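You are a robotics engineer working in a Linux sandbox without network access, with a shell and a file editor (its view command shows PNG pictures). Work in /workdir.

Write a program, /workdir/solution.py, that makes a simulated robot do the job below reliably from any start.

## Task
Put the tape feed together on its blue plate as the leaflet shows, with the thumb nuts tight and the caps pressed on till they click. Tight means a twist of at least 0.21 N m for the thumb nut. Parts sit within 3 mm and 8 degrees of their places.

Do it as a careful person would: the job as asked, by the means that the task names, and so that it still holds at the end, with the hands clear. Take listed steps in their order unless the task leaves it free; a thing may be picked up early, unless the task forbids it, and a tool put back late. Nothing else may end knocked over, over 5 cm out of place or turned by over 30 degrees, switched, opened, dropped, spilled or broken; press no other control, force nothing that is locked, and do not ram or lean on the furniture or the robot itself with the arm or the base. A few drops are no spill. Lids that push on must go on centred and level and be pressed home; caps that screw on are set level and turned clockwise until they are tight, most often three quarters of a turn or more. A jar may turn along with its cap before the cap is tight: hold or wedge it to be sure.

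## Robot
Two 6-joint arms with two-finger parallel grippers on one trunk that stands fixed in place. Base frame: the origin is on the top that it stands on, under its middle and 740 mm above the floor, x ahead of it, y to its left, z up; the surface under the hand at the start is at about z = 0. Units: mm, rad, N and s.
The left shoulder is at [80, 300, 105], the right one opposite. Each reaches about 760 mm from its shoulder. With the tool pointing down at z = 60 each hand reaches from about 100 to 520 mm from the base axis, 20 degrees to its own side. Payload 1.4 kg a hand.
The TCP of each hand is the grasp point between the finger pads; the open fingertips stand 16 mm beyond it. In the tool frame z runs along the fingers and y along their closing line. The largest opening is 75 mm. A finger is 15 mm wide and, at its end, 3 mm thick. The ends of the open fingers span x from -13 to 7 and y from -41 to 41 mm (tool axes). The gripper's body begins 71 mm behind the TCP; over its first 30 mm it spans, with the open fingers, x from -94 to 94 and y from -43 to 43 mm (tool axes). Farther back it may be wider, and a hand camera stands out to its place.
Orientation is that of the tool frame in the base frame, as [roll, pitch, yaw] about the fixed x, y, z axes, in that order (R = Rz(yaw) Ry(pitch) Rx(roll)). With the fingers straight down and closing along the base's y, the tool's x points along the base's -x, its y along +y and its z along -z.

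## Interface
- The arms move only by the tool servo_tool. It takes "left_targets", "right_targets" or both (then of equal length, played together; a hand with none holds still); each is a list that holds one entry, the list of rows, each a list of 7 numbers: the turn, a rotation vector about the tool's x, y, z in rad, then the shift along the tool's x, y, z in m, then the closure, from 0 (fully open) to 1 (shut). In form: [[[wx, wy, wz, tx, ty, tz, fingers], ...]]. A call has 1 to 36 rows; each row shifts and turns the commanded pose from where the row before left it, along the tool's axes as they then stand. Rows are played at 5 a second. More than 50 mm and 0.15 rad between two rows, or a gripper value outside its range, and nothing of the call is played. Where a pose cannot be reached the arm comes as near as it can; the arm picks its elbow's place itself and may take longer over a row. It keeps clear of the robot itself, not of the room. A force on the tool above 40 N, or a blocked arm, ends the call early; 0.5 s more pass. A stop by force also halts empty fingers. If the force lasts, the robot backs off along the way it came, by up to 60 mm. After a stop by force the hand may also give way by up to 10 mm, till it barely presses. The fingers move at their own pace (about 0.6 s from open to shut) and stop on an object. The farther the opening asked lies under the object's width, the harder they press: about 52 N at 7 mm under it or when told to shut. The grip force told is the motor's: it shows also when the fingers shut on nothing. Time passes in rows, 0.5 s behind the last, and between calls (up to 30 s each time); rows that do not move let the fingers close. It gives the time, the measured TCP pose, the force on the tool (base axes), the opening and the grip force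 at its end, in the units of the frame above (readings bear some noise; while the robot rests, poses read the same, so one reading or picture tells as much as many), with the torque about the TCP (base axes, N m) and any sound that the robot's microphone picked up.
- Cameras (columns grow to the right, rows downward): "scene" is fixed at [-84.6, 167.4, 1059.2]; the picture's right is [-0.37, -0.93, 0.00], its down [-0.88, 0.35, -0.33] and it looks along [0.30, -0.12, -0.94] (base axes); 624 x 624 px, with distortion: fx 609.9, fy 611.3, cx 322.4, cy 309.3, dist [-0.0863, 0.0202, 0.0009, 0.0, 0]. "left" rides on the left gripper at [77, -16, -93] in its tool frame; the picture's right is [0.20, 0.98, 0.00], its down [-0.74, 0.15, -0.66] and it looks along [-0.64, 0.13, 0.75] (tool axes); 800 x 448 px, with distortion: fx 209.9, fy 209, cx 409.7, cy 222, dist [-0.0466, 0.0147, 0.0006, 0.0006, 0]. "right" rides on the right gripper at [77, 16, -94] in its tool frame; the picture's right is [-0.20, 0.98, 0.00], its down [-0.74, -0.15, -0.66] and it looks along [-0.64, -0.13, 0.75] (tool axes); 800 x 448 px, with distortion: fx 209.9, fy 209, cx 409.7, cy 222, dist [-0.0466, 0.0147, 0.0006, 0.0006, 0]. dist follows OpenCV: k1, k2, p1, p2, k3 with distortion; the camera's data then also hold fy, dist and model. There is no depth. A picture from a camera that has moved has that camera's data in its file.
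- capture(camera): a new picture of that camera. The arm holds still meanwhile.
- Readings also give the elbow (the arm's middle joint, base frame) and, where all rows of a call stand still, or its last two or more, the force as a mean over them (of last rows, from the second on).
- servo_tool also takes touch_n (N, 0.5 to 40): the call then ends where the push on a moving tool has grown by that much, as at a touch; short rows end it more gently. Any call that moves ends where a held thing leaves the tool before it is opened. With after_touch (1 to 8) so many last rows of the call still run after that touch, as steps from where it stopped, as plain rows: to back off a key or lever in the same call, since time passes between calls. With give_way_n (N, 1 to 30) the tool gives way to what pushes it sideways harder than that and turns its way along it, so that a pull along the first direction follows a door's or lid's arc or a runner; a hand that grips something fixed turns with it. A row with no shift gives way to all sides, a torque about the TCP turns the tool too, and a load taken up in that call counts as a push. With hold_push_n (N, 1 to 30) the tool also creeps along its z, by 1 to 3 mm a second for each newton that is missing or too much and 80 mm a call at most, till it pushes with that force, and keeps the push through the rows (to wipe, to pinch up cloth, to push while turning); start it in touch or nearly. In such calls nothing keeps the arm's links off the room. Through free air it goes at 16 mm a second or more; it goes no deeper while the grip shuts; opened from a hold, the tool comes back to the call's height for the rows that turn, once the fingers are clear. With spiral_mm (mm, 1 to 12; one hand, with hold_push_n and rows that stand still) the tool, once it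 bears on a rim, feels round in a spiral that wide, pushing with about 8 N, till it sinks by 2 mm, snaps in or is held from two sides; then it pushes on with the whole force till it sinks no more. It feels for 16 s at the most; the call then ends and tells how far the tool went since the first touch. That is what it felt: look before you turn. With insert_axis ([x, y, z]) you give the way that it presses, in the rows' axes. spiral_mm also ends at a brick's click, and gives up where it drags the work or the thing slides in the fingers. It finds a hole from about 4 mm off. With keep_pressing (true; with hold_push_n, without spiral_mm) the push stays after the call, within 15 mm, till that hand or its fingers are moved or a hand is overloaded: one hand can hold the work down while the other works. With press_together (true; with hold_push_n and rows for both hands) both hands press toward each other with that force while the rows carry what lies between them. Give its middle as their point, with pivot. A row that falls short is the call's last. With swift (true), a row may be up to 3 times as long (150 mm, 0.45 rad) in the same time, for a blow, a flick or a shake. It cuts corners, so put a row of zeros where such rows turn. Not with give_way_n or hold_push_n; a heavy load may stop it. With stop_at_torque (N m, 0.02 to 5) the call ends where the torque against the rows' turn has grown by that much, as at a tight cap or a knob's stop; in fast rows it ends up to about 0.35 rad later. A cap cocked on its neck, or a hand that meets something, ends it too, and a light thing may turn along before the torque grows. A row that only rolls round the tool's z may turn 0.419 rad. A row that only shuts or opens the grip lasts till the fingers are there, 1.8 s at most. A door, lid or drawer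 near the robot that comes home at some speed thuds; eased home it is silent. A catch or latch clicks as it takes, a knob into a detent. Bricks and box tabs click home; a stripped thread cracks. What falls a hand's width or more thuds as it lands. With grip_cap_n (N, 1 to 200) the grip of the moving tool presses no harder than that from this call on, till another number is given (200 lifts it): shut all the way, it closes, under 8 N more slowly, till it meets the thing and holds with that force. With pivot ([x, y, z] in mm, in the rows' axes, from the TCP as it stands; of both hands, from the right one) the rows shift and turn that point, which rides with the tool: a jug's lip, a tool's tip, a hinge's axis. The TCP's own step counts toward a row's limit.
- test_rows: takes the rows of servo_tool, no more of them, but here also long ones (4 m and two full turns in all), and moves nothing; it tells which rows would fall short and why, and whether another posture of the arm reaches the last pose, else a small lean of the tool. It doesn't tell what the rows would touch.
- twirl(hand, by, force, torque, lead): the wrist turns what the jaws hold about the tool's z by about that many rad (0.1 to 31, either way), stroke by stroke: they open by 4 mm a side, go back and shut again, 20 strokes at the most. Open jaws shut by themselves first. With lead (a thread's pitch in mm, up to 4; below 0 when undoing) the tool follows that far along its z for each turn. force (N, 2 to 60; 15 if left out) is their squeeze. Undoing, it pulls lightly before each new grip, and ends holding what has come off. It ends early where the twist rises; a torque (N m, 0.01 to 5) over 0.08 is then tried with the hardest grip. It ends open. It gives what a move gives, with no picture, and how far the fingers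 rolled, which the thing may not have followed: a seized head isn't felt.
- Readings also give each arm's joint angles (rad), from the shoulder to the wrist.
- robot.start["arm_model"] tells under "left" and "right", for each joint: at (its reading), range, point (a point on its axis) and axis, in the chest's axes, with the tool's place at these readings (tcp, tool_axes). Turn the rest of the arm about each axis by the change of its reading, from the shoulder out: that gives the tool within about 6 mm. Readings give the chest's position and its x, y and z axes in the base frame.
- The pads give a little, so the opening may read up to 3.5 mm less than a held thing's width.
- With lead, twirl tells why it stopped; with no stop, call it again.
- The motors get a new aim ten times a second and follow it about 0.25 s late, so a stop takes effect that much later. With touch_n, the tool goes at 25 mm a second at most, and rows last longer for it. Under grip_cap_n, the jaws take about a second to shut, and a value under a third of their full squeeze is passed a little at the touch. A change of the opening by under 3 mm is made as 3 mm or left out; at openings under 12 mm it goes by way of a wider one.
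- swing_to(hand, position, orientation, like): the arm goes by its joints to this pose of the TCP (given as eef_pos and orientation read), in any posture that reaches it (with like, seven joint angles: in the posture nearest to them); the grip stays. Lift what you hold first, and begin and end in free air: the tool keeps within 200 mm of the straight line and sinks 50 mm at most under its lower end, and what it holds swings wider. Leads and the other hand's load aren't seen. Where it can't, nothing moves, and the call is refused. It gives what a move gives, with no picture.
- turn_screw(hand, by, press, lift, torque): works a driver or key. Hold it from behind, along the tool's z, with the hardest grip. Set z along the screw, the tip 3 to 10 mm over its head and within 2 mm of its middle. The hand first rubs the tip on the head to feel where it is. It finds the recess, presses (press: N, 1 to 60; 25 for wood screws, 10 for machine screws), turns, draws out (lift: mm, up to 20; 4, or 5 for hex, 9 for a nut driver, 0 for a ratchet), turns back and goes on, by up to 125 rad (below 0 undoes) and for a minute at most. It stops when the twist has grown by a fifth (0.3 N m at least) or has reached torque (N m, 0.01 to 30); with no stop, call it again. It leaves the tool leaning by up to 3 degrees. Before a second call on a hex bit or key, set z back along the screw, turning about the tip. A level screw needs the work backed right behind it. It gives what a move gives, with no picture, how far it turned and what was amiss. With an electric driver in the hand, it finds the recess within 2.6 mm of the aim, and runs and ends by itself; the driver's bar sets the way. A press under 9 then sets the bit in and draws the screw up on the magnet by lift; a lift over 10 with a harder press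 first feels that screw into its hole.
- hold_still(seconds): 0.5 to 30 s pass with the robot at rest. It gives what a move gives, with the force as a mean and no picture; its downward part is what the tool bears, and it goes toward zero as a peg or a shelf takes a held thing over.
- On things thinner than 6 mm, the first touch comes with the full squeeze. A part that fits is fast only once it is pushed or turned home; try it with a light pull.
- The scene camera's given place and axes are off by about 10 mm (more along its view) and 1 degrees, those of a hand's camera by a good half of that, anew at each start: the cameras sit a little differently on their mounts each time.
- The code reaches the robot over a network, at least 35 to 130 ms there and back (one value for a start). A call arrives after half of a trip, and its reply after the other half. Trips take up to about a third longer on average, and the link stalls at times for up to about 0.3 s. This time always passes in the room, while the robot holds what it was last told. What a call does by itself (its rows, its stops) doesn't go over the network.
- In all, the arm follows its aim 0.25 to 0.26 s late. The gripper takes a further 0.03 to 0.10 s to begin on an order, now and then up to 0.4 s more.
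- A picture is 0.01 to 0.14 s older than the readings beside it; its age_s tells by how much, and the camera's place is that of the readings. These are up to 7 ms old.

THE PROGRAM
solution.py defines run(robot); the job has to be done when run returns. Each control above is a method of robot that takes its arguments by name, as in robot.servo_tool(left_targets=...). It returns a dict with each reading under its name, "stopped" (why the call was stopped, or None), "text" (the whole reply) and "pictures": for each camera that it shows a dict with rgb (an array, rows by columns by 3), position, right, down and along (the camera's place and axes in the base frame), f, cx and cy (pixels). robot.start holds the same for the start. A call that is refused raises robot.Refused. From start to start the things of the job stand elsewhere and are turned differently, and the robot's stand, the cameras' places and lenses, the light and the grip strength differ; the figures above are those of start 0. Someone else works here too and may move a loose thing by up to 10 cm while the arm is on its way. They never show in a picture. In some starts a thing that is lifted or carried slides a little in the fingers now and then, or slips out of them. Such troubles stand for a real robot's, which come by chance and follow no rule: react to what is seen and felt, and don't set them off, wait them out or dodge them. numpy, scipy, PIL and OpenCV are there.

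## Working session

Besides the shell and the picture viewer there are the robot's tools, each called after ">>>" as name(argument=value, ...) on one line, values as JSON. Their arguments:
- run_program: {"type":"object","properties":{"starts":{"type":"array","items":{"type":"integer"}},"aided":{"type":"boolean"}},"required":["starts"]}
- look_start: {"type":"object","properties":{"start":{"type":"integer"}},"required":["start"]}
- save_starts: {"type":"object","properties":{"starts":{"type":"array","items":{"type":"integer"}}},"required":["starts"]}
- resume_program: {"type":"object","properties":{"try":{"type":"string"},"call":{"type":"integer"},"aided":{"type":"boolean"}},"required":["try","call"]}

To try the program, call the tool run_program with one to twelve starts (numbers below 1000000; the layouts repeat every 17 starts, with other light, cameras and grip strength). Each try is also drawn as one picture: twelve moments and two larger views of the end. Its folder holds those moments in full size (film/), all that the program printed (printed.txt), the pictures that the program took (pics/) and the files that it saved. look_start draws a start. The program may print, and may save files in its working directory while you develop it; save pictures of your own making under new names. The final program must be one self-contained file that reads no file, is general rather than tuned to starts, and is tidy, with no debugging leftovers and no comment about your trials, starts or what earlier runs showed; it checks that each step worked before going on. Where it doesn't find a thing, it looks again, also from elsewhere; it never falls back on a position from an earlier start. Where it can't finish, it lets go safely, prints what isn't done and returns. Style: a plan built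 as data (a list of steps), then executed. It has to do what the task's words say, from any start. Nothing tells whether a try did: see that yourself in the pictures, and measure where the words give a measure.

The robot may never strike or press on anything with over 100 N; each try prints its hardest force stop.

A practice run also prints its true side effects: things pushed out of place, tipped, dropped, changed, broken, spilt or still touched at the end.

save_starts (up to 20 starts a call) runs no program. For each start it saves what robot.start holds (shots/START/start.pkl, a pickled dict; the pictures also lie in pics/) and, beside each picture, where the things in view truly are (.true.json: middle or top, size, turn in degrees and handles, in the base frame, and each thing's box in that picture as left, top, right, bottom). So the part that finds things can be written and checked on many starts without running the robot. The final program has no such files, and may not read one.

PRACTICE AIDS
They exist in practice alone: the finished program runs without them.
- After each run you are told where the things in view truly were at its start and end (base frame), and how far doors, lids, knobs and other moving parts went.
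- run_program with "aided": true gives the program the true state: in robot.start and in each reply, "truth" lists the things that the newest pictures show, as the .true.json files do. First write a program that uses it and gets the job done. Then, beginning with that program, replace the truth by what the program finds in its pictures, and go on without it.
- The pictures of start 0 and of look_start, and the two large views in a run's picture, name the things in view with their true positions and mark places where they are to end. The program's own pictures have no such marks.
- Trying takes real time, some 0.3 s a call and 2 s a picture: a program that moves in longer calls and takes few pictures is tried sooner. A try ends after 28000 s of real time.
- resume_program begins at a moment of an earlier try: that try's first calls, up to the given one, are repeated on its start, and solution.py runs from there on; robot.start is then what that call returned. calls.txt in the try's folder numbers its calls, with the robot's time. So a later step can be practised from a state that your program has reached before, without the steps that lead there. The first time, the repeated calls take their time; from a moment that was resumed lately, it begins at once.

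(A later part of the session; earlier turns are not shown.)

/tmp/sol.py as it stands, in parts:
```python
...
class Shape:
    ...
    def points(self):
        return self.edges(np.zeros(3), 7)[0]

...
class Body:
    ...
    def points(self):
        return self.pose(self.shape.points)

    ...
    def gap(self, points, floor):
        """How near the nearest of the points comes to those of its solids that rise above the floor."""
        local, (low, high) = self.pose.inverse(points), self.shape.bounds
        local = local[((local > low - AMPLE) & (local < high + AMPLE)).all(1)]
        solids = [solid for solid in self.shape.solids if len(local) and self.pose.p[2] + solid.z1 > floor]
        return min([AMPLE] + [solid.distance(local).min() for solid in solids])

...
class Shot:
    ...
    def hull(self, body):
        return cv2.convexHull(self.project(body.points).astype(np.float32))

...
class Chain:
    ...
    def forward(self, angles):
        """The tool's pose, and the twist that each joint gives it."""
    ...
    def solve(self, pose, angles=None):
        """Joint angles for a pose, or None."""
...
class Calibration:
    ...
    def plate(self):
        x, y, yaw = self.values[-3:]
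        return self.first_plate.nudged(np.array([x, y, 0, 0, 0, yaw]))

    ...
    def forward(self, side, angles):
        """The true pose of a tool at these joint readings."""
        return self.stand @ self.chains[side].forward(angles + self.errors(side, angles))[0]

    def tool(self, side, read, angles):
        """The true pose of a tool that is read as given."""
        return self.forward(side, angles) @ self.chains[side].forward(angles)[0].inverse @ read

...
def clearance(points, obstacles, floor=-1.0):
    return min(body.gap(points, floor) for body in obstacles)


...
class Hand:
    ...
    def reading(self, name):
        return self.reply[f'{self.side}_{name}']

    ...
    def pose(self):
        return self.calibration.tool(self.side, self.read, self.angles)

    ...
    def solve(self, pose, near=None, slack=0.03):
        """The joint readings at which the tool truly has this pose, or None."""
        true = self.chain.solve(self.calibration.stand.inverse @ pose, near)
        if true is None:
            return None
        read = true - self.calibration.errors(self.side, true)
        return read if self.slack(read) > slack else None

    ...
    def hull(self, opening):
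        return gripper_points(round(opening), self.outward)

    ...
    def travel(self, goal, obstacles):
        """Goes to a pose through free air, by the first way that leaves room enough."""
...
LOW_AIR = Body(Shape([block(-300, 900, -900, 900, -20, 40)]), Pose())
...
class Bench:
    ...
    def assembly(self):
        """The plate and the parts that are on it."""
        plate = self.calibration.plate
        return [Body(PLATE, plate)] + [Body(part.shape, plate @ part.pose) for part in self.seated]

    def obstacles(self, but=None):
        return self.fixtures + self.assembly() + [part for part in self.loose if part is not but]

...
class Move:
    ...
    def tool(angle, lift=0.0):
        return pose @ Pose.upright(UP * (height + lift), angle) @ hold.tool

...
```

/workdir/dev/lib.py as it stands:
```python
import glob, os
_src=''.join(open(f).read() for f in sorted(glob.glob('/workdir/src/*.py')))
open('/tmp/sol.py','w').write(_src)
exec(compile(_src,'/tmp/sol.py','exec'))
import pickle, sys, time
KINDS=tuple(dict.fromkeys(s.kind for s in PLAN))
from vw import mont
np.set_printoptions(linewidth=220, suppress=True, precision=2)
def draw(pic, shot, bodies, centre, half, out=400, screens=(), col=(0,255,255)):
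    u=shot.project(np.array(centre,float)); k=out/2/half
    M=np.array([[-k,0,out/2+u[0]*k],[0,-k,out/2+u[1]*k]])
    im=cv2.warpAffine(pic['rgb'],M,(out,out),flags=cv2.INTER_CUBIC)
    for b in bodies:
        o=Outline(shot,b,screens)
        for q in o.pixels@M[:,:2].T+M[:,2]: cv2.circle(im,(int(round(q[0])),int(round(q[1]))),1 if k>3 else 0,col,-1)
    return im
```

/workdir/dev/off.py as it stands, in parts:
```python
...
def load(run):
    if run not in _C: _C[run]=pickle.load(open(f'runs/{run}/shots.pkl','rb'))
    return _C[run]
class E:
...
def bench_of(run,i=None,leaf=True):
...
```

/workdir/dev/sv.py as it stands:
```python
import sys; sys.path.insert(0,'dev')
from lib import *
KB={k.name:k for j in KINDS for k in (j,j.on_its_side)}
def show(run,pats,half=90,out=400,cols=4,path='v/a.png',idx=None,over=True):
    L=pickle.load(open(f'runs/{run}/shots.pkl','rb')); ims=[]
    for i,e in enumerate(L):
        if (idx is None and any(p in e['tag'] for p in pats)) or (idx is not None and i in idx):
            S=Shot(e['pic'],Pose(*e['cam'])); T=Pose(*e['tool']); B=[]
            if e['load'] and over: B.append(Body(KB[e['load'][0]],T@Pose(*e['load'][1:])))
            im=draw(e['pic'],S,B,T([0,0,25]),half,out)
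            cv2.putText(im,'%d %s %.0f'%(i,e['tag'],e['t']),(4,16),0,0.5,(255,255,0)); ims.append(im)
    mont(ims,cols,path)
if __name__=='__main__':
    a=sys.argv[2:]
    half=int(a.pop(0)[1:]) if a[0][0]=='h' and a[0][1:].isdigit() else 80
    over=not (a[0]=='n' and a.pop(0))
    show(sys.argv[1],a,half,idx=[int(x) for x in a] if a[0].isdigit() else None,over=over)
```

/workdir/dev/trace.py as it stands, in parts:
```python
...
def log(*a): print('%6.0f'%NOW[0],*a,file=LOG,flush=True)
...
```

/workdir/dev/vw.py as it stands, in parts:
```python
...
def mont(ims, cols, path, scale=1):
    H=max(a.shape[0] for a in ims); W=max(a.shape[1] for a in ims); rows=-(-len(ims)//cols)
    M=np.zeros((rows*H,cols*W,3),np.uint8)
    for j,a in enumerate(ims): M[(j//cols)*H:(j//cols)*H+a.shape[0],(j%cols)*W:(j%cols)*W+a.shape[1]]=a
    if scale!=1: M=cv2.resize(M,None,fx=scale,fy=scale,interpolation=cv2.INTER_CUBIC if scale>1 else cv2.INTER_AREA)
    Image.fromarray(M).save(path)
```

>>> run_program(starts=[0,1,3,4,5,6])

```text
start 0: the program ran to its end; ended at 2435 s after 1507 calls; force stops 0; side effects: none; picture: runs/037_start0/film.png
truly, at the start (base frame, mm): brake washer middle [114.0, 108.0, 4.0], turned 109.0 degrees; reel platter middle [285.0, 305.0, 12.0], turned 174.0 degrees; small tape reel middle [453.0, 189.0, 10.0], turned 50.0 degrees; keeper disc middle [464.0, 294.0, 8.0], turned -148.0 degrees; roller bush middle [260.0, -160.0, 5.0], turned 135.0 degrees; roller bush middle [111.0, 37.0, 5.0], turned -130.0 degrees; drive roller middle [477.0, -39.0, 11.0], turned -42.0 degrees; pinch roller middle [417.0, -405.0, 11.0], turned -48.0 degrees; roller bridge middle [239.0, -259.0, 5.0], turned -94.0 degrees; guide roller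 middle [214.0, 27.0, 12.0], turned 155.0 degrees; guide roller middle [425.0, -146.0, 12.0], turned 112.0 degrees; tape guide middle [495.0, -343.0, 20.0], turned -175.0 degrees; thumb nut middle [340.0, -162.0, 8.0], turned 16.0 degrees; thumb nut middle [479.0, -277.0, 8.0], turned -10.0 degrees; thumb nut middle [191.0, -109.0, 8.0], turned 74.0 degrees; post cap middle [215.0, -201.0, 8.0], turned -176.0 degrees
truly, at the end (base frame, mm): reel platter middle [379.0, 100.0, 31.0], turned 147.0 degrees; small tape reel middle [379.0, 101.0, 32.0], turned -12.0 degrees; keeper disc middle [380.0, 100.0, 51.0], turned -179.0 degrees; drive roller middle [338.0, -46.0, 33.0], turned -139.0 degrees; pinch roller middle [391.0, -46.0, 33.0], turned -137.0 degrees; roller bridge middle [366.0, -47.0, 50.0], turned -90.0 degrees; guide roller middle [317.0, 38.0, 32.0], turned -88.0 degrees; guide roller middle [410.0, 8.0, 32.0], turned 83.0 degrees; tape guide middle [366.0, -96.0, 32.0], turned 90.0 degrees; thumb nut middle [392.0, -46.0, 62.0], turned -23.0 degrees; thumb nut middle [338.0, -46.0, 62.0], turned 126.0 degrees; thumb nut middle [380.0, 100.0, 66.0], turned 78.0 degrees; post cap middle [317.0, 38.0, 53.0], turned 148.0 degrees; post cap middle [410.0, 8.0, 53.0], turned 125.0 degrees; white mailer left inner wall middle [110.0, -601.0, 2.0], turned to 0.0 degrees (shut 90.0, open 0.0); white mailer left wall top middle [110.0, -635.0, 2.0], turned to 0.0 degrees (shut 90.0, open 0.0)
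truly, parts that move: white mailer left inner wall turns from 90 (shut) to 0 (open) degrees: 0 at the start, 0 to 0 on the way, 0 at the end; white mailer left wall top turns from 90 (shut) to 0 (open) degrees: 0 at the start, 0 to 0 on the way, 0 at the end
bush on the far axle: the bush slipped out of the fingers
platter on the spindle: the platter is not where it was seen before
platter on the spindle: the platter slipped out of the fingers
pinch roller on the far axle: the pinch roller slipped out of the fingers
pinch roller on the far axle: the pinch roller on its side is not where it was seen before
pinch roller on the far axle: the pinch roller on its side is not where it was seen before
pinch roller on the far axle: the pinch roller on its side is not where it was seen before
pinch roller on the far axle: the pinch roller on its side is not where it was seen before
pinch roller on the far axle: the pinch roller on its side slipped out of the fingers
pinch roller on the far axle: the hand was stopped on its way
pinch roller on the far axle: the pinch roller is not where it was seen before
drive roller on the near axle: the drive roller slipped out of the fingers
guide roller on the far guide post: the guide roller slipped out of the fingers
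guide roller on the near guide post: the guide roller on its side is not where it was seen before
guide roller on the near guide post: the guide roller is not between the fingers
bridge on the axles: the bridge does not sit in the fingers as it should
bridge on the axles: the bridge slipped out of the fingers
tape guide on the pins: the tape guide slipped out of the fingers
cap on the near guide post: the cap slipped out of the fingers
cap on the near guide post: the cap on its side is not where it was seen before
cap on the near guide post: the cap on its side is not where it was seen before
cap on the near guide post: the cap on its side is not where it was seen before
thumb nut on the far axle: the thumb nut slipped out of the fingers
The tape feed is put together.

start 1: the program ran to its end; ended at 1511 s after 1029 calls; force stops 0; side effects: none; picture: runs/037_start1/film.png
truly, at the start (base frame, mm): brake washer middle [212.0, 48.0, 4.0], turned 107.0 degrees; reel platter middle [175.0, 294.0, 12.0], turned 14.0 degrees; small tape reel middle [481.0, 192.0, 10.0], turned -105.0 degrees; keeper disc middle [389.0, 337.0, 8.0], turned 126.0 degrees; roller bush middle [292.0, -199.0, 5.0], turned 5.0 degrees; roller bush middle [357.0, -321.0, 5.0], turned 95.0 degrees; drive roller middle [489.0, -126.0, 11.0], turned 115.0 degrees; pinch roller middle [221.0, -284.0, 11.0], turned -52.0 degrees; roller bridge middle [540.0, -316.0, 5.0], turned -130.0 degrees; guide roller middle [118.0, 36.0, 12.0], turned -12.0 degrees; guide roller middle [437.0, -205.0, 12.0], turned -166.0 degrees; tape guide middle [238.0, -102.0, 20.0], turned 52.0 degrees; thumb nut middle [280.0, 359.0, 8.0], turned -15.0 degrees; thumb nut middle [142.0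, -87.0, 8.0], turned -178.0 degrees; thumb nut middle [155.0, -176.0, 8.0], turned -5.0 degrees; post cap middle [113.0, -38.0, 8.0], turned 72.0 degrees
truly, at the end (base frame, mm): reel platter middle [380.0, 150.0, 31.0], turned -22.0 degrees; small tape reel middle [379.0, 150.0, 32.0], turned -100.0 degrees; keeper disc middle [379.0, 150.0, 51.0], turned 75.0 degrees; drive roller middle [338.0, 5.0, 33.0], turned 111.0 degrees; pinch roller middle [392.0, 4.0, 33.0], turned 16.0 degrees; roller bridge middle [366.0, 4.0, 50.0], turned -90.0 degrees; guide roller middle [410.0, 58.0, 32.0], turned 113.0 degrees; guide roller middle [317.0, 88.0, 32.0], turned -125.0 degrees; tape guide middle [343.0, -66.0, 32.0], turned -12.0 degrees; thumb nut middle [380.0, 150.0, 66.0], turned -91.0 degrees; thumb nut middle [392.0, 4.0, 62.0], turned -159.0 degrees; thumb nut middle [338.0, 4.0, 62.0], turned 8.0 degrees; post cap middle [410.0, 58.0, 53.0], turned 135.0 degrees; post cap middle [317.0, 88.0, 53.0], turned 3.0 degrees; long partition middle [229.0, 535.0, 17.0], turned -90.0 degrees; long partition middle [263.0, 535.0, 17.0], turned -90.0 degrees
truly, parts that move: white mailer left inner wall turns from 90 (shut) to 0 (open) degrees: 0 at the start, 0 to 0 on the way, 0 at the end; white mailer left wall top turns from 90 (shut) to 0 (open) degrees: 0 at the start, 0 to 0 on the way, 0 at the end; white mailer left back ear turns from 90 (shut) to 0 (open) degrees: 0 at the start, 0 to 0 on the way, 0 at the end; white mailer left front ear turns from 90 (shut) to 0 (open) degrees: -0 at the start, -0 to -0 on the way, -0 at the end; white mailer left outer wall turns from 90 (shut) to 0 (open) degrees: -0 at the start, -0 to -0 on the way, -0 at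 the end
brake washer on the spindle: the brake washer slipped out of the fingers
brake washer on the spindle: the brake washer is not where it was seen before
platter on the spindle: the platter slipped out of the fingers
keeper on the spindle: the keeper slipped out of the fingers
tape guide on the pins: the tape guide slipped out of the fingers
cap on the far guide post: the cap slipped out of the fingers
The tape feed is put together.

start 3: the program ran to its end; ended at 556 s after 310 calls; force stops 0; side effects: none; picture: runs/037_start3/film.png
truly, at the start (base frame, mm): brake washer middle [465.0, 323.0, 4.0], turned 92.0 degrees; reel platter middle [340.0, 235.0, 12.0], turned -90.0 degrees; small tape reel middle [486.0, 73.0, 10.0], turned -11.0 degrees; keeper disc middle [203.0, 241.0, 8.0], turned 171.0 degrees; roller bush middle [276.0, -360.0, 5.0], turned 36.0 degrees; roller bush middle [364.0, -182.0, 5.0], turned 89.0 degrees; drive roller middle [198.0, -25.0, 11.0], turned -7.0 degrees; pinch roller middle [455.0, -312.0, 11.0], turned 171.0 degrees; roller bridge middle [448.0, -147.0, 5.0], turned 91.0 degrees; guide roller middle [190.0, 38.0, 12.0], turned -103.0 degrees; guide roller middle [242.0, -252.0, 12.0], turned -162.0 degrees; tape guide middle [203.0, -112.0, 20.0], turned 45.0 degrees; thumb nut middle [459.0, -87.0, 8.0], turned -133.0 degrees; thumb nut middle [494.0, 262.0, 8.0], turned 110.0 degrees; thumb nut middle [469.0, 180.0, 8.0], turned -76.0 degrees; post cap middle [361.0, -249.0, 8.0], turned 53.0 degrees
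truly, at the end (base frame, mm): brake washer middle [380.0, 100.0, 16.0], turned 75.0 degrees; reel platter middle [418.0, 215.0, 12.0], turned 99.0 degrees; small tape reel middle [486.0, 73.0, 10.0], turned -11.0 degrees; keeper disc middle [203.0, 241.0, 8.0], turned 171.0 degrees; roller bush middle [338.0, -47.0, 17.0], turned 132.0 degrees; roller bush middle [391.0, -46.0, 17.0], turned 121.0 degrees; drive roller middle [198.0, -25.0, 11.0], turned -7.0 degrees; pinch roller middle [455.0, -312.0, 11.0], turned 171.0 degrees; roller bridge middle [448.0, -147.0, 5.0], turned 91.0 degrees; guide roller middle [190.0, 38.0, 12.0], turned -103.0 degrees; guide roller middle [242.0, -252.0, 12.0], turned -162.0 degrees; tape guide middle [203.0, -112.0, 20.0], turned 45.0 degrees; thumb nut middle [459.0, -87.0, 8.0], turned -133.0 degrees; thumb nut middle [494.0, 262.0, 8.0], turned 110.0 degrees; thumb nut middle [469.0, 180.0, 8.0], turned -76.0 degrees; post cap middle [361.0, -249.0, 8.0], turned 53.0 degrees
bush on the far axle: the bush slipped out of the fingers
brake washer on the spindle: the brake washer slipped out of the fingers
brake washer on the spindle: the brake washer on its side is not where it was seen before
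brake washer on the spindle: the brake washer on its side is not where it was seen before
platter on the spindle: the platter slipped out of the fingers
platter on the spindle: the platter is not where it was seen before
platter on the spindle: the platter is not where it was seen before
platter on the spindle: the platter is not where it was seen before
platter on the spindle: the platter is not where it was seen before
platter on the spindle: the platter is not where it was seen before
platter on the spindle: the platter is not where it was seen before
platter on the spindle: the platter is not where it was seen before
platter on the spindle: the platter is not where it was seen before
platter on the spindle: the platter is not where it was seen before
platter on the spindle: the platter is not where it was seen before
FAILED platter on the spindle the platter could not be picked up
Stopped: the platter could not be picked up. Not done: platter on the spindle; pinch roller on the far axle; drive roller on the near axle; guide roller on the far guide post; guide roller on the near guide post; reel on the platter; bridge on the axles; keeper on the spindle; tape guide on the pins; cap on the far guide post; cap on the near guide post; thumb nut on the spindle; thumb nut on the far axle; thumb nut on the near axle.

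start 4: the program ran to its end; ended at 2247 s after 1365 calls; force stops 1, the hardest at 41 N; side effects: none; picture: runs/037_start4/film.png
truly, at the start (base frame, mm): brake washer middle [174.0, 140.0, 4.0], turned 107.0 degrees; reel platter middle [258.0, 248.0, 12.0], turned -106.0 degrees; small tape reel middle [439.0, 81.0, 10.0], turned -88.0 degrees; keeper disc middle [453.0, 181.0, 8.0], turned -105.0 degrees; roller bush middle [264.0, -225.0, 5.0], turned -87.0 degrees; roller bush middle [358.0, -230.0, 5.0], turned -53.0 degrees; drive roller middle [207.0, -330.0, 11.0], turned -14.0 degrees; pinch roller middle [191.0, -184.0, 11.0], turned 130.0 degrees; roller bridge middle [436.0, -136.0, 5.0], turned -26.0 degrees; guide roller middle [507.0, -387.0, 12.0], turned 46.0 degrees; guide roller middle [91.0, -56.0, 12.0], turned -154.0 degrees; tape guide middle [344.0, -377.0, 20.0], turned 2.0 degrees; thumb nut middle [116.0, 221.0, 8.0], turned -52.0 degrees; thumb nut middle [293.0, 160.0, 8.0], turned -94.0 degrees; thumb nut middle [49.0, 74.0, 8.0], turned 177.0 degrees; post cap middle [288.0, -293.0, 8.0], turned 111.0 degrees
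truly, at the end (base frame, mm): reel platter middle [330.0, 51.0, 31.0], turned -135.0 degrees; keeper disc middle [330.0, 49.0, 51.0], turned -132.0 degrees; drive roller middle [288.0, -96.0, 33.0], turned -110.0 degrees; pinch roller middle [342.0, -96.0, 33.0], turned 159.0 degrees; roller bridge middle [316.0, -97.0, 50.0], turned -90.0 degrees; guide roller middle [267.0, -12.0, 32.0], turned 149.0 degrees; guide roller middle [360.0, -42.0, 32.0], turned -105.0 degrees; tape guide middle [316.0, -146.0, 32.0], turned -90.0 degrees; thumb nut middle [342.0, -96.0, 62.0], turned -178.0 degrees; thumb nut middle [225.0, 354.0, 14.0], turned -74.0 degrees; thumb nut middle [330.0, 50.0, 66.0], turned 170.0 degrees; post cap middle [360.0, -42.0, 53.0], turned 135.0 degrees; post cap middle [267.0, -12.0, 53.0], turned -93.0 degrees; purple sample box middle [185.0, -625.0, 9.0], turned 0.0 degrees; long partition middle [179.0, 435.0, 17.0], turned -90.0 degrees; teal sample box middle [270.0, -640.0, 9.0], turned 0.0 degrees
truly, parts that move: white mailer left inner wall turns from 90 (shut) to 0 (open) degrees: 0 at the start, 0 to 0 on the way, 0 at the end
bush on the near axle: the bush slipped out of the fingers
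brake washer on the spindle: the brake washer slipped out of the fingers
pinch roller on the far axle: the pinch roller slipped out of the fingers
drive roller on the near axle: the drive roller is not where it was seen before
drive roller on the near axle: the drive roller slipped out of the fingers
guide roller on the far guide post: the guide roller slipped out of the fingers
guide roller on the near guide post: the guide roller slipped out of the fingers
reel on the platter: the reel slipped out of the fingers
reel on the platter: the reel is not where it was seen before
tape guide on the pins: the tape guide slipped out of the fingers
cap on the far guide post: the cap slipped out of the fingers
cap on the near guide post: the cap on its side is not where it was seen before
thumb nut on the spindle: the thumb nut slipped out of the fingers
thumb nut on the spindle: the fingers did not shut on the thumb nut as they should
thumb nut on the near axle: the thumb nut on its side is not where it was seen before
thumb nut on the near axle: the fingers met something on their way down to the thumb nut on its side
thumb nut on the near axle: the thumb nut on its side is not where it was seen before
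thumb nut on the near axle: the fingers met something on their way down to the thumb nut on its side
thumb nut on the near axle: the thumb nut on its side is not where it was seen before
thumb nut on the near axle: the thumb nut on its side is not where it was seen before
thumb nut on the near axle: the thumb nut on its side is not where it was seen before
thumb nut on the near axle: the fingers met something on their way down to the thumb nut on its side
thumb nut on the near axle: the thumb nut on its side is not where it was seen before
thumb nut on the near axle: the thumb nut on its side is not where it was seen before
FAILED thumb nut on the near axle the thumb nut could not be picked up
Stopped: the thumb nut could not be picked up. Not done: thumb nut on the near axle.

start 5: the program ran to its end; ended at 1639 s after 874 calls; force stops 0; side effects: none; picture: runs/037_start5/film.png
truly, at the start (base frame, mm): brake washer middle [351.0, 324.0, 4.0], turned -32.0 degrees; reel platter middle [340.0, 235.0, 12.0], turned -90.0 degrees; small tape reel middle [449.0, 184.0, 10.0], turned 116.0 degrees; keeper disc middle [463.0, 289.0, 8.0], turned 99.0 degrees; roller bush middle [202.0, -275.0, 5.0], turned 120.0 degrees; roller bush middle [480.0, -44.0, 5.0], turned -17.0 degrees; drive roller middle [206.0, -108.0, 11.0], turned 57.0 degrees; pinch roller middle [331.0, -175.0, 11.0], turned 102.0 degrees; roller bridge middle [533.0, -270.0, 5.0], turned -176.0 degrees; guide roller middle [429.0, -253.0, 12.0], turned -151.0 degrees; guide roller middle [317.0, -383.0, 12.0], turned 34.0 degrees; tape guide middle [102.0, -4.0, 20.0], turned 144.0 degrees; thumb nut middle [236.0, 322.0, 8.0], turned 160.0 degrees; thumb nut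 middle [255.0, 123.0, 8.0], turned -80.0 degrees; thumb nut middle [148.0, 134.0, 8.0], turned 137.0 degrees; post cap middle [82.0, -149.0, 8.0], turned -126.0 degrees
truly, at the end (base frame, mm): reel platter middle [380.0, 101.0, 32.0], turned -141.0 degrees; small tape reel middle [453.0, 184.0, 10.0], turned 113.0 degrees; keeper disc middle [463.0, 289.0, 8.0], turned 99.0 degrees; roller bush middle [392.0, -46.0, 17.0], turned -111.0 degrees; roller bush middle [338.0, -46.0, 17.0], turned -21.0 degrees; drive roller middle [338.0, -47.0, 33.0], turned 17.0 degrees; pinch roller middle [392.0, -46.0, 33.0], turned 114.0 degrees; roller bridge middle [533.0, -270.0, 5.0], turned -176.0 degrees; guide roller middle [365.0, 132.0, 35.0], turned 137.0 degrees; guide roller middle [410.0, 8.0, 32.0], turned 92.0 degrees; tape guide middle [102.0, -4.0, 20.0], turned 144.0 degrees; thumb nut middle [236.0, 322.0, 8.0], turned 160.0 degrees; thumb nut middle [255.0, 123.0, 8.0], turned -80.0 degrees; thumb nut middle [148.0, 134.0, 8.0], turned 137.0 degrees; post cap middle [82.0, -149.0, 8.0], turned -126.0 degrees; post cap middle [303.0, -295.0, 8.0], turned -75.0 degrees
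truly, parts that move: white mailer left inner wall turns from 90 (shut) to 0 (open) degrees: 0 at the start, 0 to 0 on the way, 0 at the end; white mailer left wall top turns from 90 (shut) to 0 (open) degrees: 0 at the start, 0 to 0 on the way, 0 at the end
bush on the far axle: the bush slipped out of the fingers
bush on the near axle: the bush slipped out of the fingers
platter on the spindle: the platter slipped out of the fingers
guide roller on the far guide post: the guide roller slipped out of the fingers
guide roller on the near guide post: the guide roller on its side is not where it was seen before
guide roller on the near guide post: the guide roller on its side is not where it was seen before
guide roller on the near guide post: the guide roller slipped out of the fingers
guide roller on the near guide post: the guide roller is not where it was seen before
guide roller on the near guide post: the guide roller is not where it was seen before
guide roller on the near guide post: the guide roller is not where it was seen before
guide roller on the near guide post: the guide roller is not where it was seen before
guide roller on the near guide post: the guide roller is not where it was seen before
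guide roller on the near guide post: the guide roller is not where it was seen before
guide roller on the near guide post: the guide roller is not where it was seen before
guide roller on the near guide post: the guide roller is not where it was seen before
guide roller on the near guide post: the guide roller is not where it was seen before
guide roller on the near guide post: the guide roller is not where it was seen before
FAILED guide roller on the near guide post the guide roller could not be picked up
Stopped: the guide roller could not be picked up. Not done: guide roller on the near guide post; reel on the platter; bridge on the axles; keeper on the spindle; tape guide on the pins; cap on the far guide post; cap on the near guide post; thumb nut on the spindle; thumb nut on the far axle; thumb nut on the near axle.

start 6: the program ran to its end; ended at 967 s after 669 calls; force stops 0; side effects: none; picture: runs/037_start6/film.png
truly, at the start (base frame, mm): brake washer middle [278.0, 241.0, 4.0], turned 7.0 degrees; reel platter middle [342.0, 162.0, 12.0], turned 86.0 degrees; small tape reel middle [472.0, -29.0, 10.0], turned 50.0 degrees; keeper disc middle [454.0, 190.0, 8.0], turned -151.0 degrees; roller bush middle [174.0, -237.0, 5.0], turned 72.0 degrees; roller bush middle [245.0, -322.0, 5.0], turned 55.0 degrees; drive roller middle [295.0, -246.0, 11.0], turned -111.0 degrees; pinch roller middle [639.0, -310.0, 11.0], turned 49.0 degrees; roller bridge middle [444.0, -229.0, 5.0], turned -176.0 degrees; guide roller middle [557.0, 260.0, 12.0], turned -161.0 degrees; guide roller middle [122.0, 22.0, 12.0], turned -121.0 degrees; tape guide middle [190.0, -159.0, 20.0], turned -142.0 degrees; thumb nut middle [244.0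, 113.0, 8.0], turned -107.0 degrees; thumb nut middle [182.0, 128.0, 8.0], turned 36.0 degrees; thumb nut middle [258.0, 186.0, 8.0], turned 159.0 degrees; post cap middle [259.0, -105.0, 8.0], turned -164.0 degrees
truly, at the end (base frame, mm): reel platter middle [379.0, 50.0, 32.0], turned 58.0 degrees; small tape reel middle [379.0, 51.0, 33.0], turned 109.0 degrees; keeper disc middle [380.0, 50.0, 51.0], turned -174.0 degrees; drive roller middle [337.0, -97.0, 33.0], turned -119.0 degrees; pinch roller middle [392.0, -96.0, 33.0], turned 51.0 degrees; roller bridge middle [366.0, -96.0, 50.0], turned 90.0 degrees; guide roller middle [317.0, -12.0, 32.0], turned 168.0 degrees; guide roller middle [410.0, -41.0, 32.0], turned -165.0 degrees; tape guide middle [264.0, -114.0, 20.0], turned -180.0 degrees; thumb nut middle [244.0, 113.0, 8.0], turned -107.0 degrees; thumb nut middle [182.0, 128.0, 8.0], turned 36.0 degrees; thumb nut middle [258.0, 186.0, 8.0], turned 159.0 degrees; post cap middle [280.0, -68.0, 8.0], turned -149.0 degrees; post cap middle [475.0, -405.0, 8.0], turned -174.0 degrees; purple sample box middle [235.0, -625.0, 9.0], turned 0.0 degrees; white mailer left inner wall middle [110.0, -651.0, 2.0], turned to 0.0 degrees (shut 90.0, open 0.0)
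truly, parts that move: white mailer tuck flap turns from 90 (shut) to 0 (open) degrees: -0 at the start, -0 to -0 on the way, -0 at the end; white mailer left inner wall turns from 90 (shut) to 0 (open) degrees: 0 at the start, 0 to 0 on the way, 0 at the end; white mailer left wall top turns from 90 (shut) to 0 (open) degrees: 0 at the start, 0 to 0 on the way, 0 at the end
bush on the near axle: the bush slipped out of the fingers
brake washer on the spindle: the brake washer slipped out of the fingers
pinch roller on the far axle: the pinch roller slipped out of the fingers
guide roller on the near guide post: the guide roller slipped out of the fingers
reel on the platter: the reel slipped out of the fingers
bridge on the axles: the bridge slipped out of the fingers
tape guide on the pins: the tape guide slipped out of the fingers
FAILED tape guide on the pins no tape guide was found within reach
Stopped: no tape guide was found within reach. Not done: tape guide on the pins; cap on the far guide post; cap on the near guide post; thumb nut on the spindle; thumb nut on the far axle; thumb nut on the near axle.
```

```bash
cd /workdir && cat > dev/st.sh <<'E'
#!/bin/bash
# dev/st.sh RUN STEP [maxlines]
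awk -v s="STEP $2 " -v n="STEP $(($2+1)) " 'index($0,s){f=1} index($0,n){f=0} f' runs/$1/log.txt | grep -v "      fit\|      \. \|take_in $\|-> None\|take_hold off" | sed 's/  */ /g' | cut -c1-${W:-190} | head -${3:-60}
E
chmod +x dev/st.sh; awk '/STEP 11 /{f=1} /STEP 12 /{f=0} f' runs/037_start1/log.txt | cut -c1-200 | tail -22; echo; dev/st.sh 037_start3 3 36; echo; dev/st.sh 037_start6 11 40 | grep -v "shot.*search"
```

```text
   795       fit tape guide on its side sup 0.94 col 0.49 sh 0.94 moved [ 0.2  0.2  0.3 -0.1  0.2  0.3]
   795    pick_up -> None
   806    lower -> 0.78
   808    set_down -> None
   815    allowed_move -> cost 2.4 left lean 0.36 grip(56.4,0) from [ 265. -125.    0.] yaw -2.66 score 1.00 to [367.9 -30.4  12. ] yaw -3.09 final True
   823     shot 115 11:pick_up
   823    take_in tape guide 260,-116 0.95 | thumb nut 163,-170 0.86
   827     shot 116 11:pick_up
   827       fit tape guide sup 0.97 col 0.99 sh 1.00 moved [-1.3 -0.1  0.5  0.1 -0.  -0.3]
   833    take_hold off [-0.9 -0.  -0.2] op 55.4 45.5
   835     shot 117 11:pick_up
   835       fit tape guide sup 0.98 col 0.99 sh 0.96 moved [ 0.4 -1.   0.8  0.2  0.6 -0.2]
   835    pick_up -> None
   838     shot 118 11:thread_on
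   838       fit tape guide sup 0.97 col 0.99 sh 0.96 moved [ 0.  -0.  -0.  -0.2 -0.  -0.2]
   838       fit plate sup 0.82 col 0.71 sh 0.49 moved [-1.  -0.5 -0.2  0.1 -0.1 -0.3]
   847    lower -> 0.10
   847    thread_on -> [366.2 -30.7  11.8] yaw -3.10
   849     shot 119 11:height_on_post
   849       fit plate sup 0.86 col 0.63 sh 0.35 moved [ 0.4 -0.3  0.8  0.1 -0.3 -0.3]
   849       fit tape guide sup 0.87 col 0.99 sh 0.83 moved [ 1.4 -0.2  0.5 -0.   0.4  0.4]
   849    height_on_post -> 0.50

 359 STEP 3 platter on the spindle
 359 allowed_move -> cost 0.6 left lean 0.12 grip(24,0) from [343.9 223.7 1.3] yaw -0.26 score 0.93 to [380.2 87.7 20. ] yaw -0.86 final True
 363 shot 60 3:pick_up
 363 take_in platter 345,224 0.92 | thumb nut 502,247 0.82 | thumb nut 475,165 0.73
 366 shot 61 3:pick_up
 373 shot 62 3:pick_up
 375 DROP platter at [374.9 92.4 117. ] row 7
 375 thread_on !! Slip('the platter slipped out of the fingers')
 376 shot 63 3:height_on_post
 380 shot 64 3:height_on_post
 384 shot 65 3:height_on_post
 390 take_in pinch roller 447,-329 0.95 | guide roller 233,-264 0.99 | drive roller 194,-35 0.94 | keeper 204,234 0.97 | reel 487,59 0.94 | tape guide 196,-122 0.96 | bridge 443,-163 1.00 | 
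 390 allowed_move -> cost 1.3 left lean 0.12 grip(24,0) from [427.7 206.4 3.1] yaw -0.25 score 0.76 to [380.1 87.7 20. ] yaw -0.32 final True
 400 shot 66 3:pick_up
 400 take_in reel 488,58 0.87
 400 pick_up !! Mishap('the platter is not where it was seen before')
 406 take_in drive roller 194,-35 0.97 | reel 487,59 0.94 | pinch roller 447,-329 0.92 | guide roller 233,-264 0.98 | keeper 204,234 0.97 | tape guide 196,-122 0.96 | bridge 443,-163 1.00 | 
 406 allowed_move -> cost 1.4 left lean 0.12 grip(24,0) from [427.7 206.4 3.1] yaw -0.52 score 0.77 to [380.1 87.7 20. ] yaw -0.32 final True
 416 shot 67 3:pick_up
 416 take_in thumb nut 500,248 0.81 | thumb nut 473,166 0.61 | reel 488,58 0.44
 416 pick_up !! Mishap('the platter is not where it was seen before')
 422 take_in pinch roller 447,-329 0.95 | drive roller 194,-35 0.96 | tape guide 196,-122 0.97 | keeper 204,234 0.97 | guide roller 233,-264 0.95 | reel 487,59 0.92 | bridge 443,-163 1.00 | 
 422 allowed_move -> cost 1.4 left lean 0.12 grip(24,0) from [427.7 206.4 3.1] yaw 0.02 score 0.76 to [380.1 87.7 20. ] yaw -0.32 final True
 431 shot 68 3:pick_up
 431 take_in thumb nut 501,248 0.83 | reel 488,58 0.85 | thumb nut 473,166 0.59
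 431 pick_up !! Mishap('the platter is not where it was seen before')
 437 take_in drive roller 194,-35 0.96 | pinch roller 447,-329 0.94 | guide roller 233,-264 0.98 | keeper 204,234 0.97 | tape guide 196,-122 0.96 | reel 487,59 0.93 | bridge 443,-163 1.00 | 
 437 allowed_move -> cost 1.5 left lean 0.12 grip(24,0) from [427.7 206.4 3.1] yaw -0.79 score 0.76 to [380.1 87.7 20. ] yaw -0.32 final True
 447 shot 69 3:pick_up
 447 take_in thumb nut 499,247 0.90 | thumb nut 473,166 0.55
 447 pick_up !! Mishap('the platter is not where it was seen before')
 453 take_in drive roller 194,-35 0.96 | pinch roller 447,-329 0.94 | tape guide 196,-122 0.97 | guide roller 233,-264 0.98 | keeper 204,234 0.97 | reel 487,59 0.92 | bridge 443,-163 1.00 | 
 453 allowed_move -> cost 1.5 left lean 0.12 grip(24,0) from [427.7 206.4 3.1] yaw 0.29 score 0.76 to [380.1 87.7 20. ] yaw -0.32 final True
 462 shot 70 3:pick_up
 462 take_in thumb nut 501,248 0.92 | reel 488,58 0.86 | thumb nut 473,166 0.83
 462 pick_up !! Mishap('the platter is not where it was seen before')

 767 STEP 11 tape guide on the pins
 773 allowed_move -> cost 1.7 right lean 0.00 grip(56.4,0) from [ 179.7 -159.1 -1.4] yaw -0.94 score 0.91 to [ 355.3 -153.8 12. ] yaw 3.11 final True
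 779 shot 118 11:pick_up
 779 take_in cap 253,-109 0.98 | tape guide 180,-161 0.87
 782 shot 119 11:pick_up
 786 shot 120 11:pick_up
 789 DROP tape guide at [ 257.2 -132.6 70.5] row 9
 789 thread_on !! Slip('the tape guide slipped out of the fingers')
 794 shot 121 11:height_on_post
 797 shot 122 11:height_on_post
 802 take_in cap 459,-419 0.93 | thumb nut 178,127 0.86 | thumb nut 240,111 0.77 | tape guide 254,-119 0.69 | thumb nut 257,184 0.75 | cap 273,-74 0.69
 802 take_in cap 459,-419 0.93 | thumb nut 178,127 0.88 | cap 274,-74 0.84 | tape guide 254,-119 0.68 | thumb nut 257,184 0.75 | thumb nut 240,111 0.75
 812 take_in cap 275,-72 0.91 | tape guide 257,-117 0.73 | thumb nut 242,111 0.66
 815 take_in thumb nut 240,111 0.94 | thumb nut 256,184 0.86
 818 take_in cap 458,-415 0.96
 820 take_in cap 459,-413 0.98
 822 take_in cap 460,-415 0.97
 825 take_in cap 460,-416 1.00 | thumb nut 241,114 0.89 | tape guide 255,-116 0.82 | thumb nut 179,131 0.76 | cap 273,-71 0.58
 831 take_in tape guide 255,-117 0.76 | cap 273,-72 0.89 | cap 459,-417 0.53
 850 take_in tape guide 254,-119 0.89 | thumb nut 240,110 0.87 | cap 272,-74 0.92 | thumb nut 257,182 0.87 | thumb nut 179,126 0.90
 853 take_in tape guide 254,-119 0.95 | cap 272,-74 0.95
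 865 take_in tape guide 255,-121 0.89 | thumb nut 179,125 0.91 | cap 273,-75 0.97 | thumb nut 257,181 0.89 | thumb nut 241,109 0.81
 871 take_in thumb nut 241,108 0.97 | thumb nut 257,181 0.91
 885 take_in cap 459,-419 0.95 | thumb nut 178,127 0.86 | thumb nut 240,111 0.77 | thumb nut 257,184 0.75 | tape guide 254,-119 0.69 | cap 275,-75 0.69
```

```bash
cd /workdir && dev/st.sh 037_start1 12 40; python dev/sv.py 037_start1 h130 119 120 122 123 126 127 128 129 130 131 132 133; cp v/a.png v/b.png; python - <<'E'
import sys; sys.path.insert(0,'/workdir/dev')
import os; os.chdir('/workdir')
from off import *
ims=[]
for run,i,c in [('037_start3',66,(427,206,10)),('037_start3',67,(427,206,10)),('037_start3',70,(427,206,10)),('037_start6',127,(254,-119,10))]:
    e=E(run,i); ims.append(draw(e.pic,e.shot,[],c,90))
for run,n in (('037_start4',16),('037_start5',7)):
    L=load(run); idx=[i for i,e in enumerate(L) if e['tag']==f'{n}:pick_up']
    for i in (idx[-1],idx[-3]):
        e=E(run,i); ims.append(draw(e.pic,e.shot,[],e.tool([0,0,50]),90)); print(run,i)
mont(ims,4,'v/a.png')
E
```

```text
 849 STEP 12 cap on the far guide post
 849 allowed_move -> cost 0.6 left lean 0.12 grip(17.7,0) from [112.5 -33.9 0.6] yaw -1.42 score 0.99 to [408.1 76.5 45. ] yaw -0.57 final True
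 854 shot 120 12:pick_up
 854 take_in thumb nut 164,-172 0.91 | cap 115,-35 0.98 | thumb nut 147,-83 0.65
 857 shot 121 12:pick_up
 860 shot 122 12:pick_up
 863 >> None ['heard: thud']
 863 DROP cap at [239.3 -27.4 121.3] row 5
 863 thread_on !! Slip('the cap slipped out of the fingers')
 867 shot 123 12:height_on_post
 870 shot 124 12:height_on_post
 874 shot 125 12:height_on_post
 880 take_in thumb nut 142,-84 0.91 | thumb nut 262,373 0.86 | cap 473,-242 0.92 | cap 176,-45 0.92 | thumb nut 160,-173 0.79 | thumb nut 346,-71 0.43
 880 allowed_move -> cost 1.5 left lean 0.12 grip(17.7,0) from [175.7 -45.4 -0.1] yaw -1.79 score 0.92 to [408.1 76.5 45. ] yaw -0.84 final True
 890 shot 126 12:pick_up
 890 take_in cap 180,-44 0.96 | thumb nut 165,-171 0.82 | thumb nut 147,-83 0.48
 894 shot 127 12:pick_up
 897 shot 128 12:pick_up
 902 shot 129 12:thread_on
 910 lower -> -0.96
 910 thread_on -> [406.8 76. 45.2] yaw -0.84
 912 >> None ['heard: snap']
 915 shot 130 12:height_on_post
 915 height_on_post -> 1.59
037_start4 301
037_start4 273
037_start5 265
037_start5 231
```

View /workdir/v/a.png

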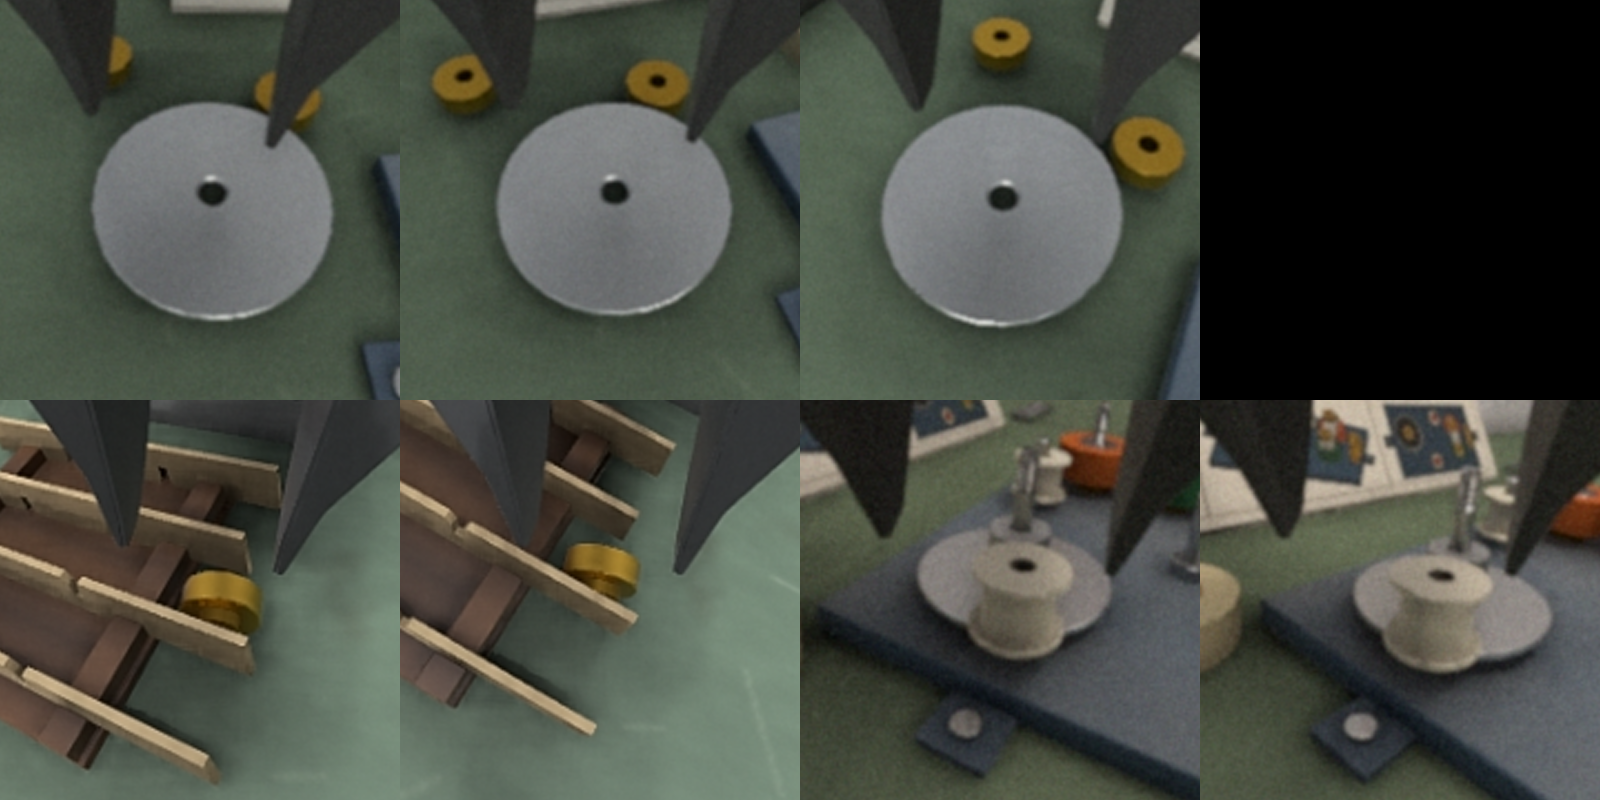

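View /workdir/v/b.png

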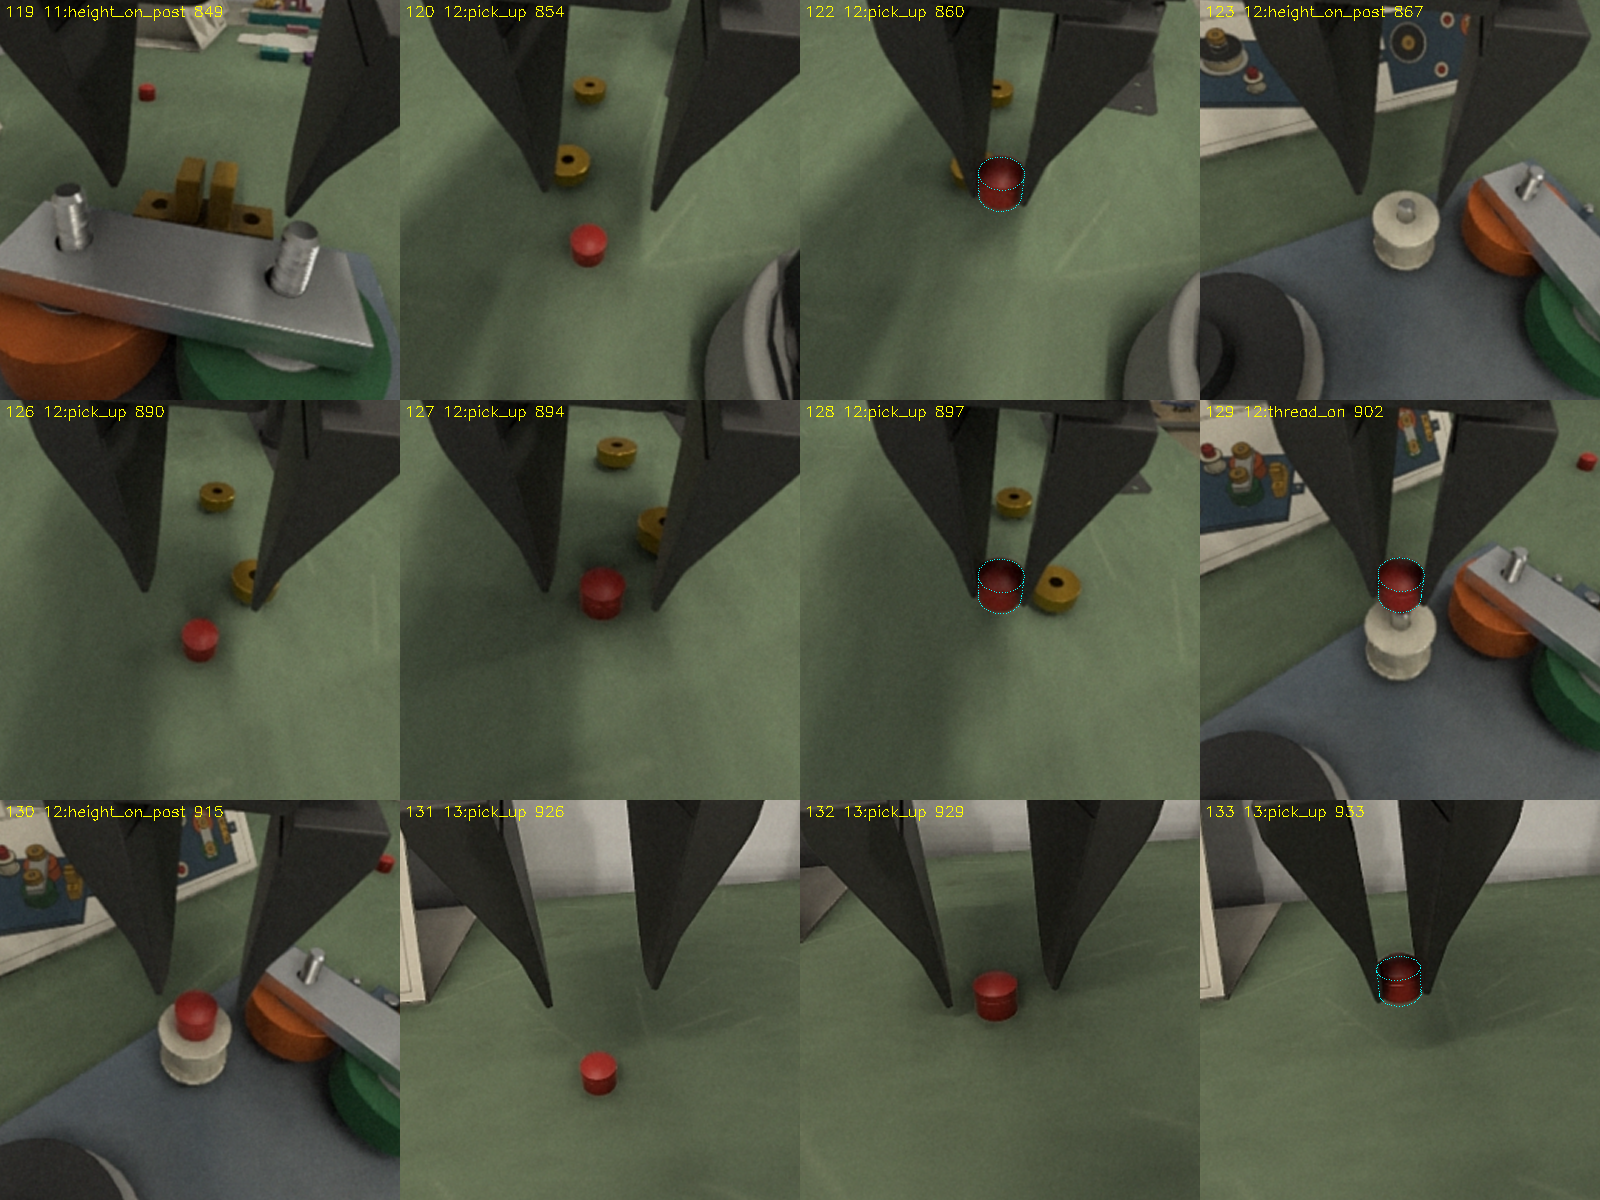

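```bash
cd /workdir && ls shots | tr '\n' ' '; cat > dev/t48.py <<'E'
import sys; sys.path.insert(0,'dev')
from off import *
run='037_start1'
b=bench_of(run,120); e=E(run,119); e2=E(run,120)
hand=[h for h in b.hands if h.side==e.e['side']][0]
hand.reply=dict(e.e['reply']); hand.command=hand.read; hand.asked=41.7
print(hand.pose.p, hand.reading('opening'), np.pi-hand.pose.tilt, hand.pose.yaw)
guide=b.assembly()[-1]; print(guide.shape.name,guide.pose.p)
def play(poses,**k):
    for p in poses:
        a=hand.chain.solve(p); T=b.calibration.forward(hand.side,a)
        print(T.p,'yaw %.2f'%T.yaw,[ '%.1f'%guide.gap(T(hand.hull(o)),-1) for o in (68,55,41.7)], '%.1f'%clearance(T(hand.points()),b.obstacles()+[LOW_AIR]))
    return True
hand.play=play
b.send=None
hand.travel(e2.tool,b.obstacles()+[LOW_AIR])
E
python dev/t48.py; python - <<'E'
import sys; sys.path.insert(0,'/workdir/dev')
import os; os.chdir('/workdir')
from off import *
ims=[]
for i in (119,120,121,122,123,124):
    e=E('037_start1',i); ims.append(draw(e.pic,e.shot,[],e.plate([0,-116,20]),70,300))
mont(ims,6,'v/a.png')
E
```

```text
0 1 10 100 101 102 103 104 105 106 107 108 109 11 110 111 112 113 114 115 116 12 13 14 15 16 2 29 3 33 4 40 41 42 43 44 45 46 47 48 49 5 50 51 52 53 54 55 56 57 58 59 6 67 68 7 70 8 9 [368.62 -29.97  57.2 ] 68.4 0.3776090429559025 -1.5191808640878088
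tape guide [366.67 -31.62  12.  ]
[334.07 -40.61  59.41] yaw -1.51 ['-2.0', '-3.1', '-2.3'] -2.3
[299.47 -47.77  61.37] yaw -1.50 ['11.3', '11.4', '15.7'] 3.3
[265.34 -51.9   63.34] yaw -1.49 ['20.0', '20.0', '20.0'] 4.9
[231.96 -53.11  65.27] yaw -1.48 ['20.0', '20.0', '20.0'] 6.7
[199.57 -51.55  67.16] yaw -1.46 ['20.0', '20.0', '20.0'] 8.6
[168.44 -47.39  68.96] yaw -1.45 ['20.0', '20.0', '20.0'] 10.7
[138.76 -40.83  70.66] yaw -1.44 ['20.0', '20.0', '20.0'] 12.9
[110.76 -32.07  72.22] yaw -1.43 ['20.0', '20.0', '20.0'] 15.1
```

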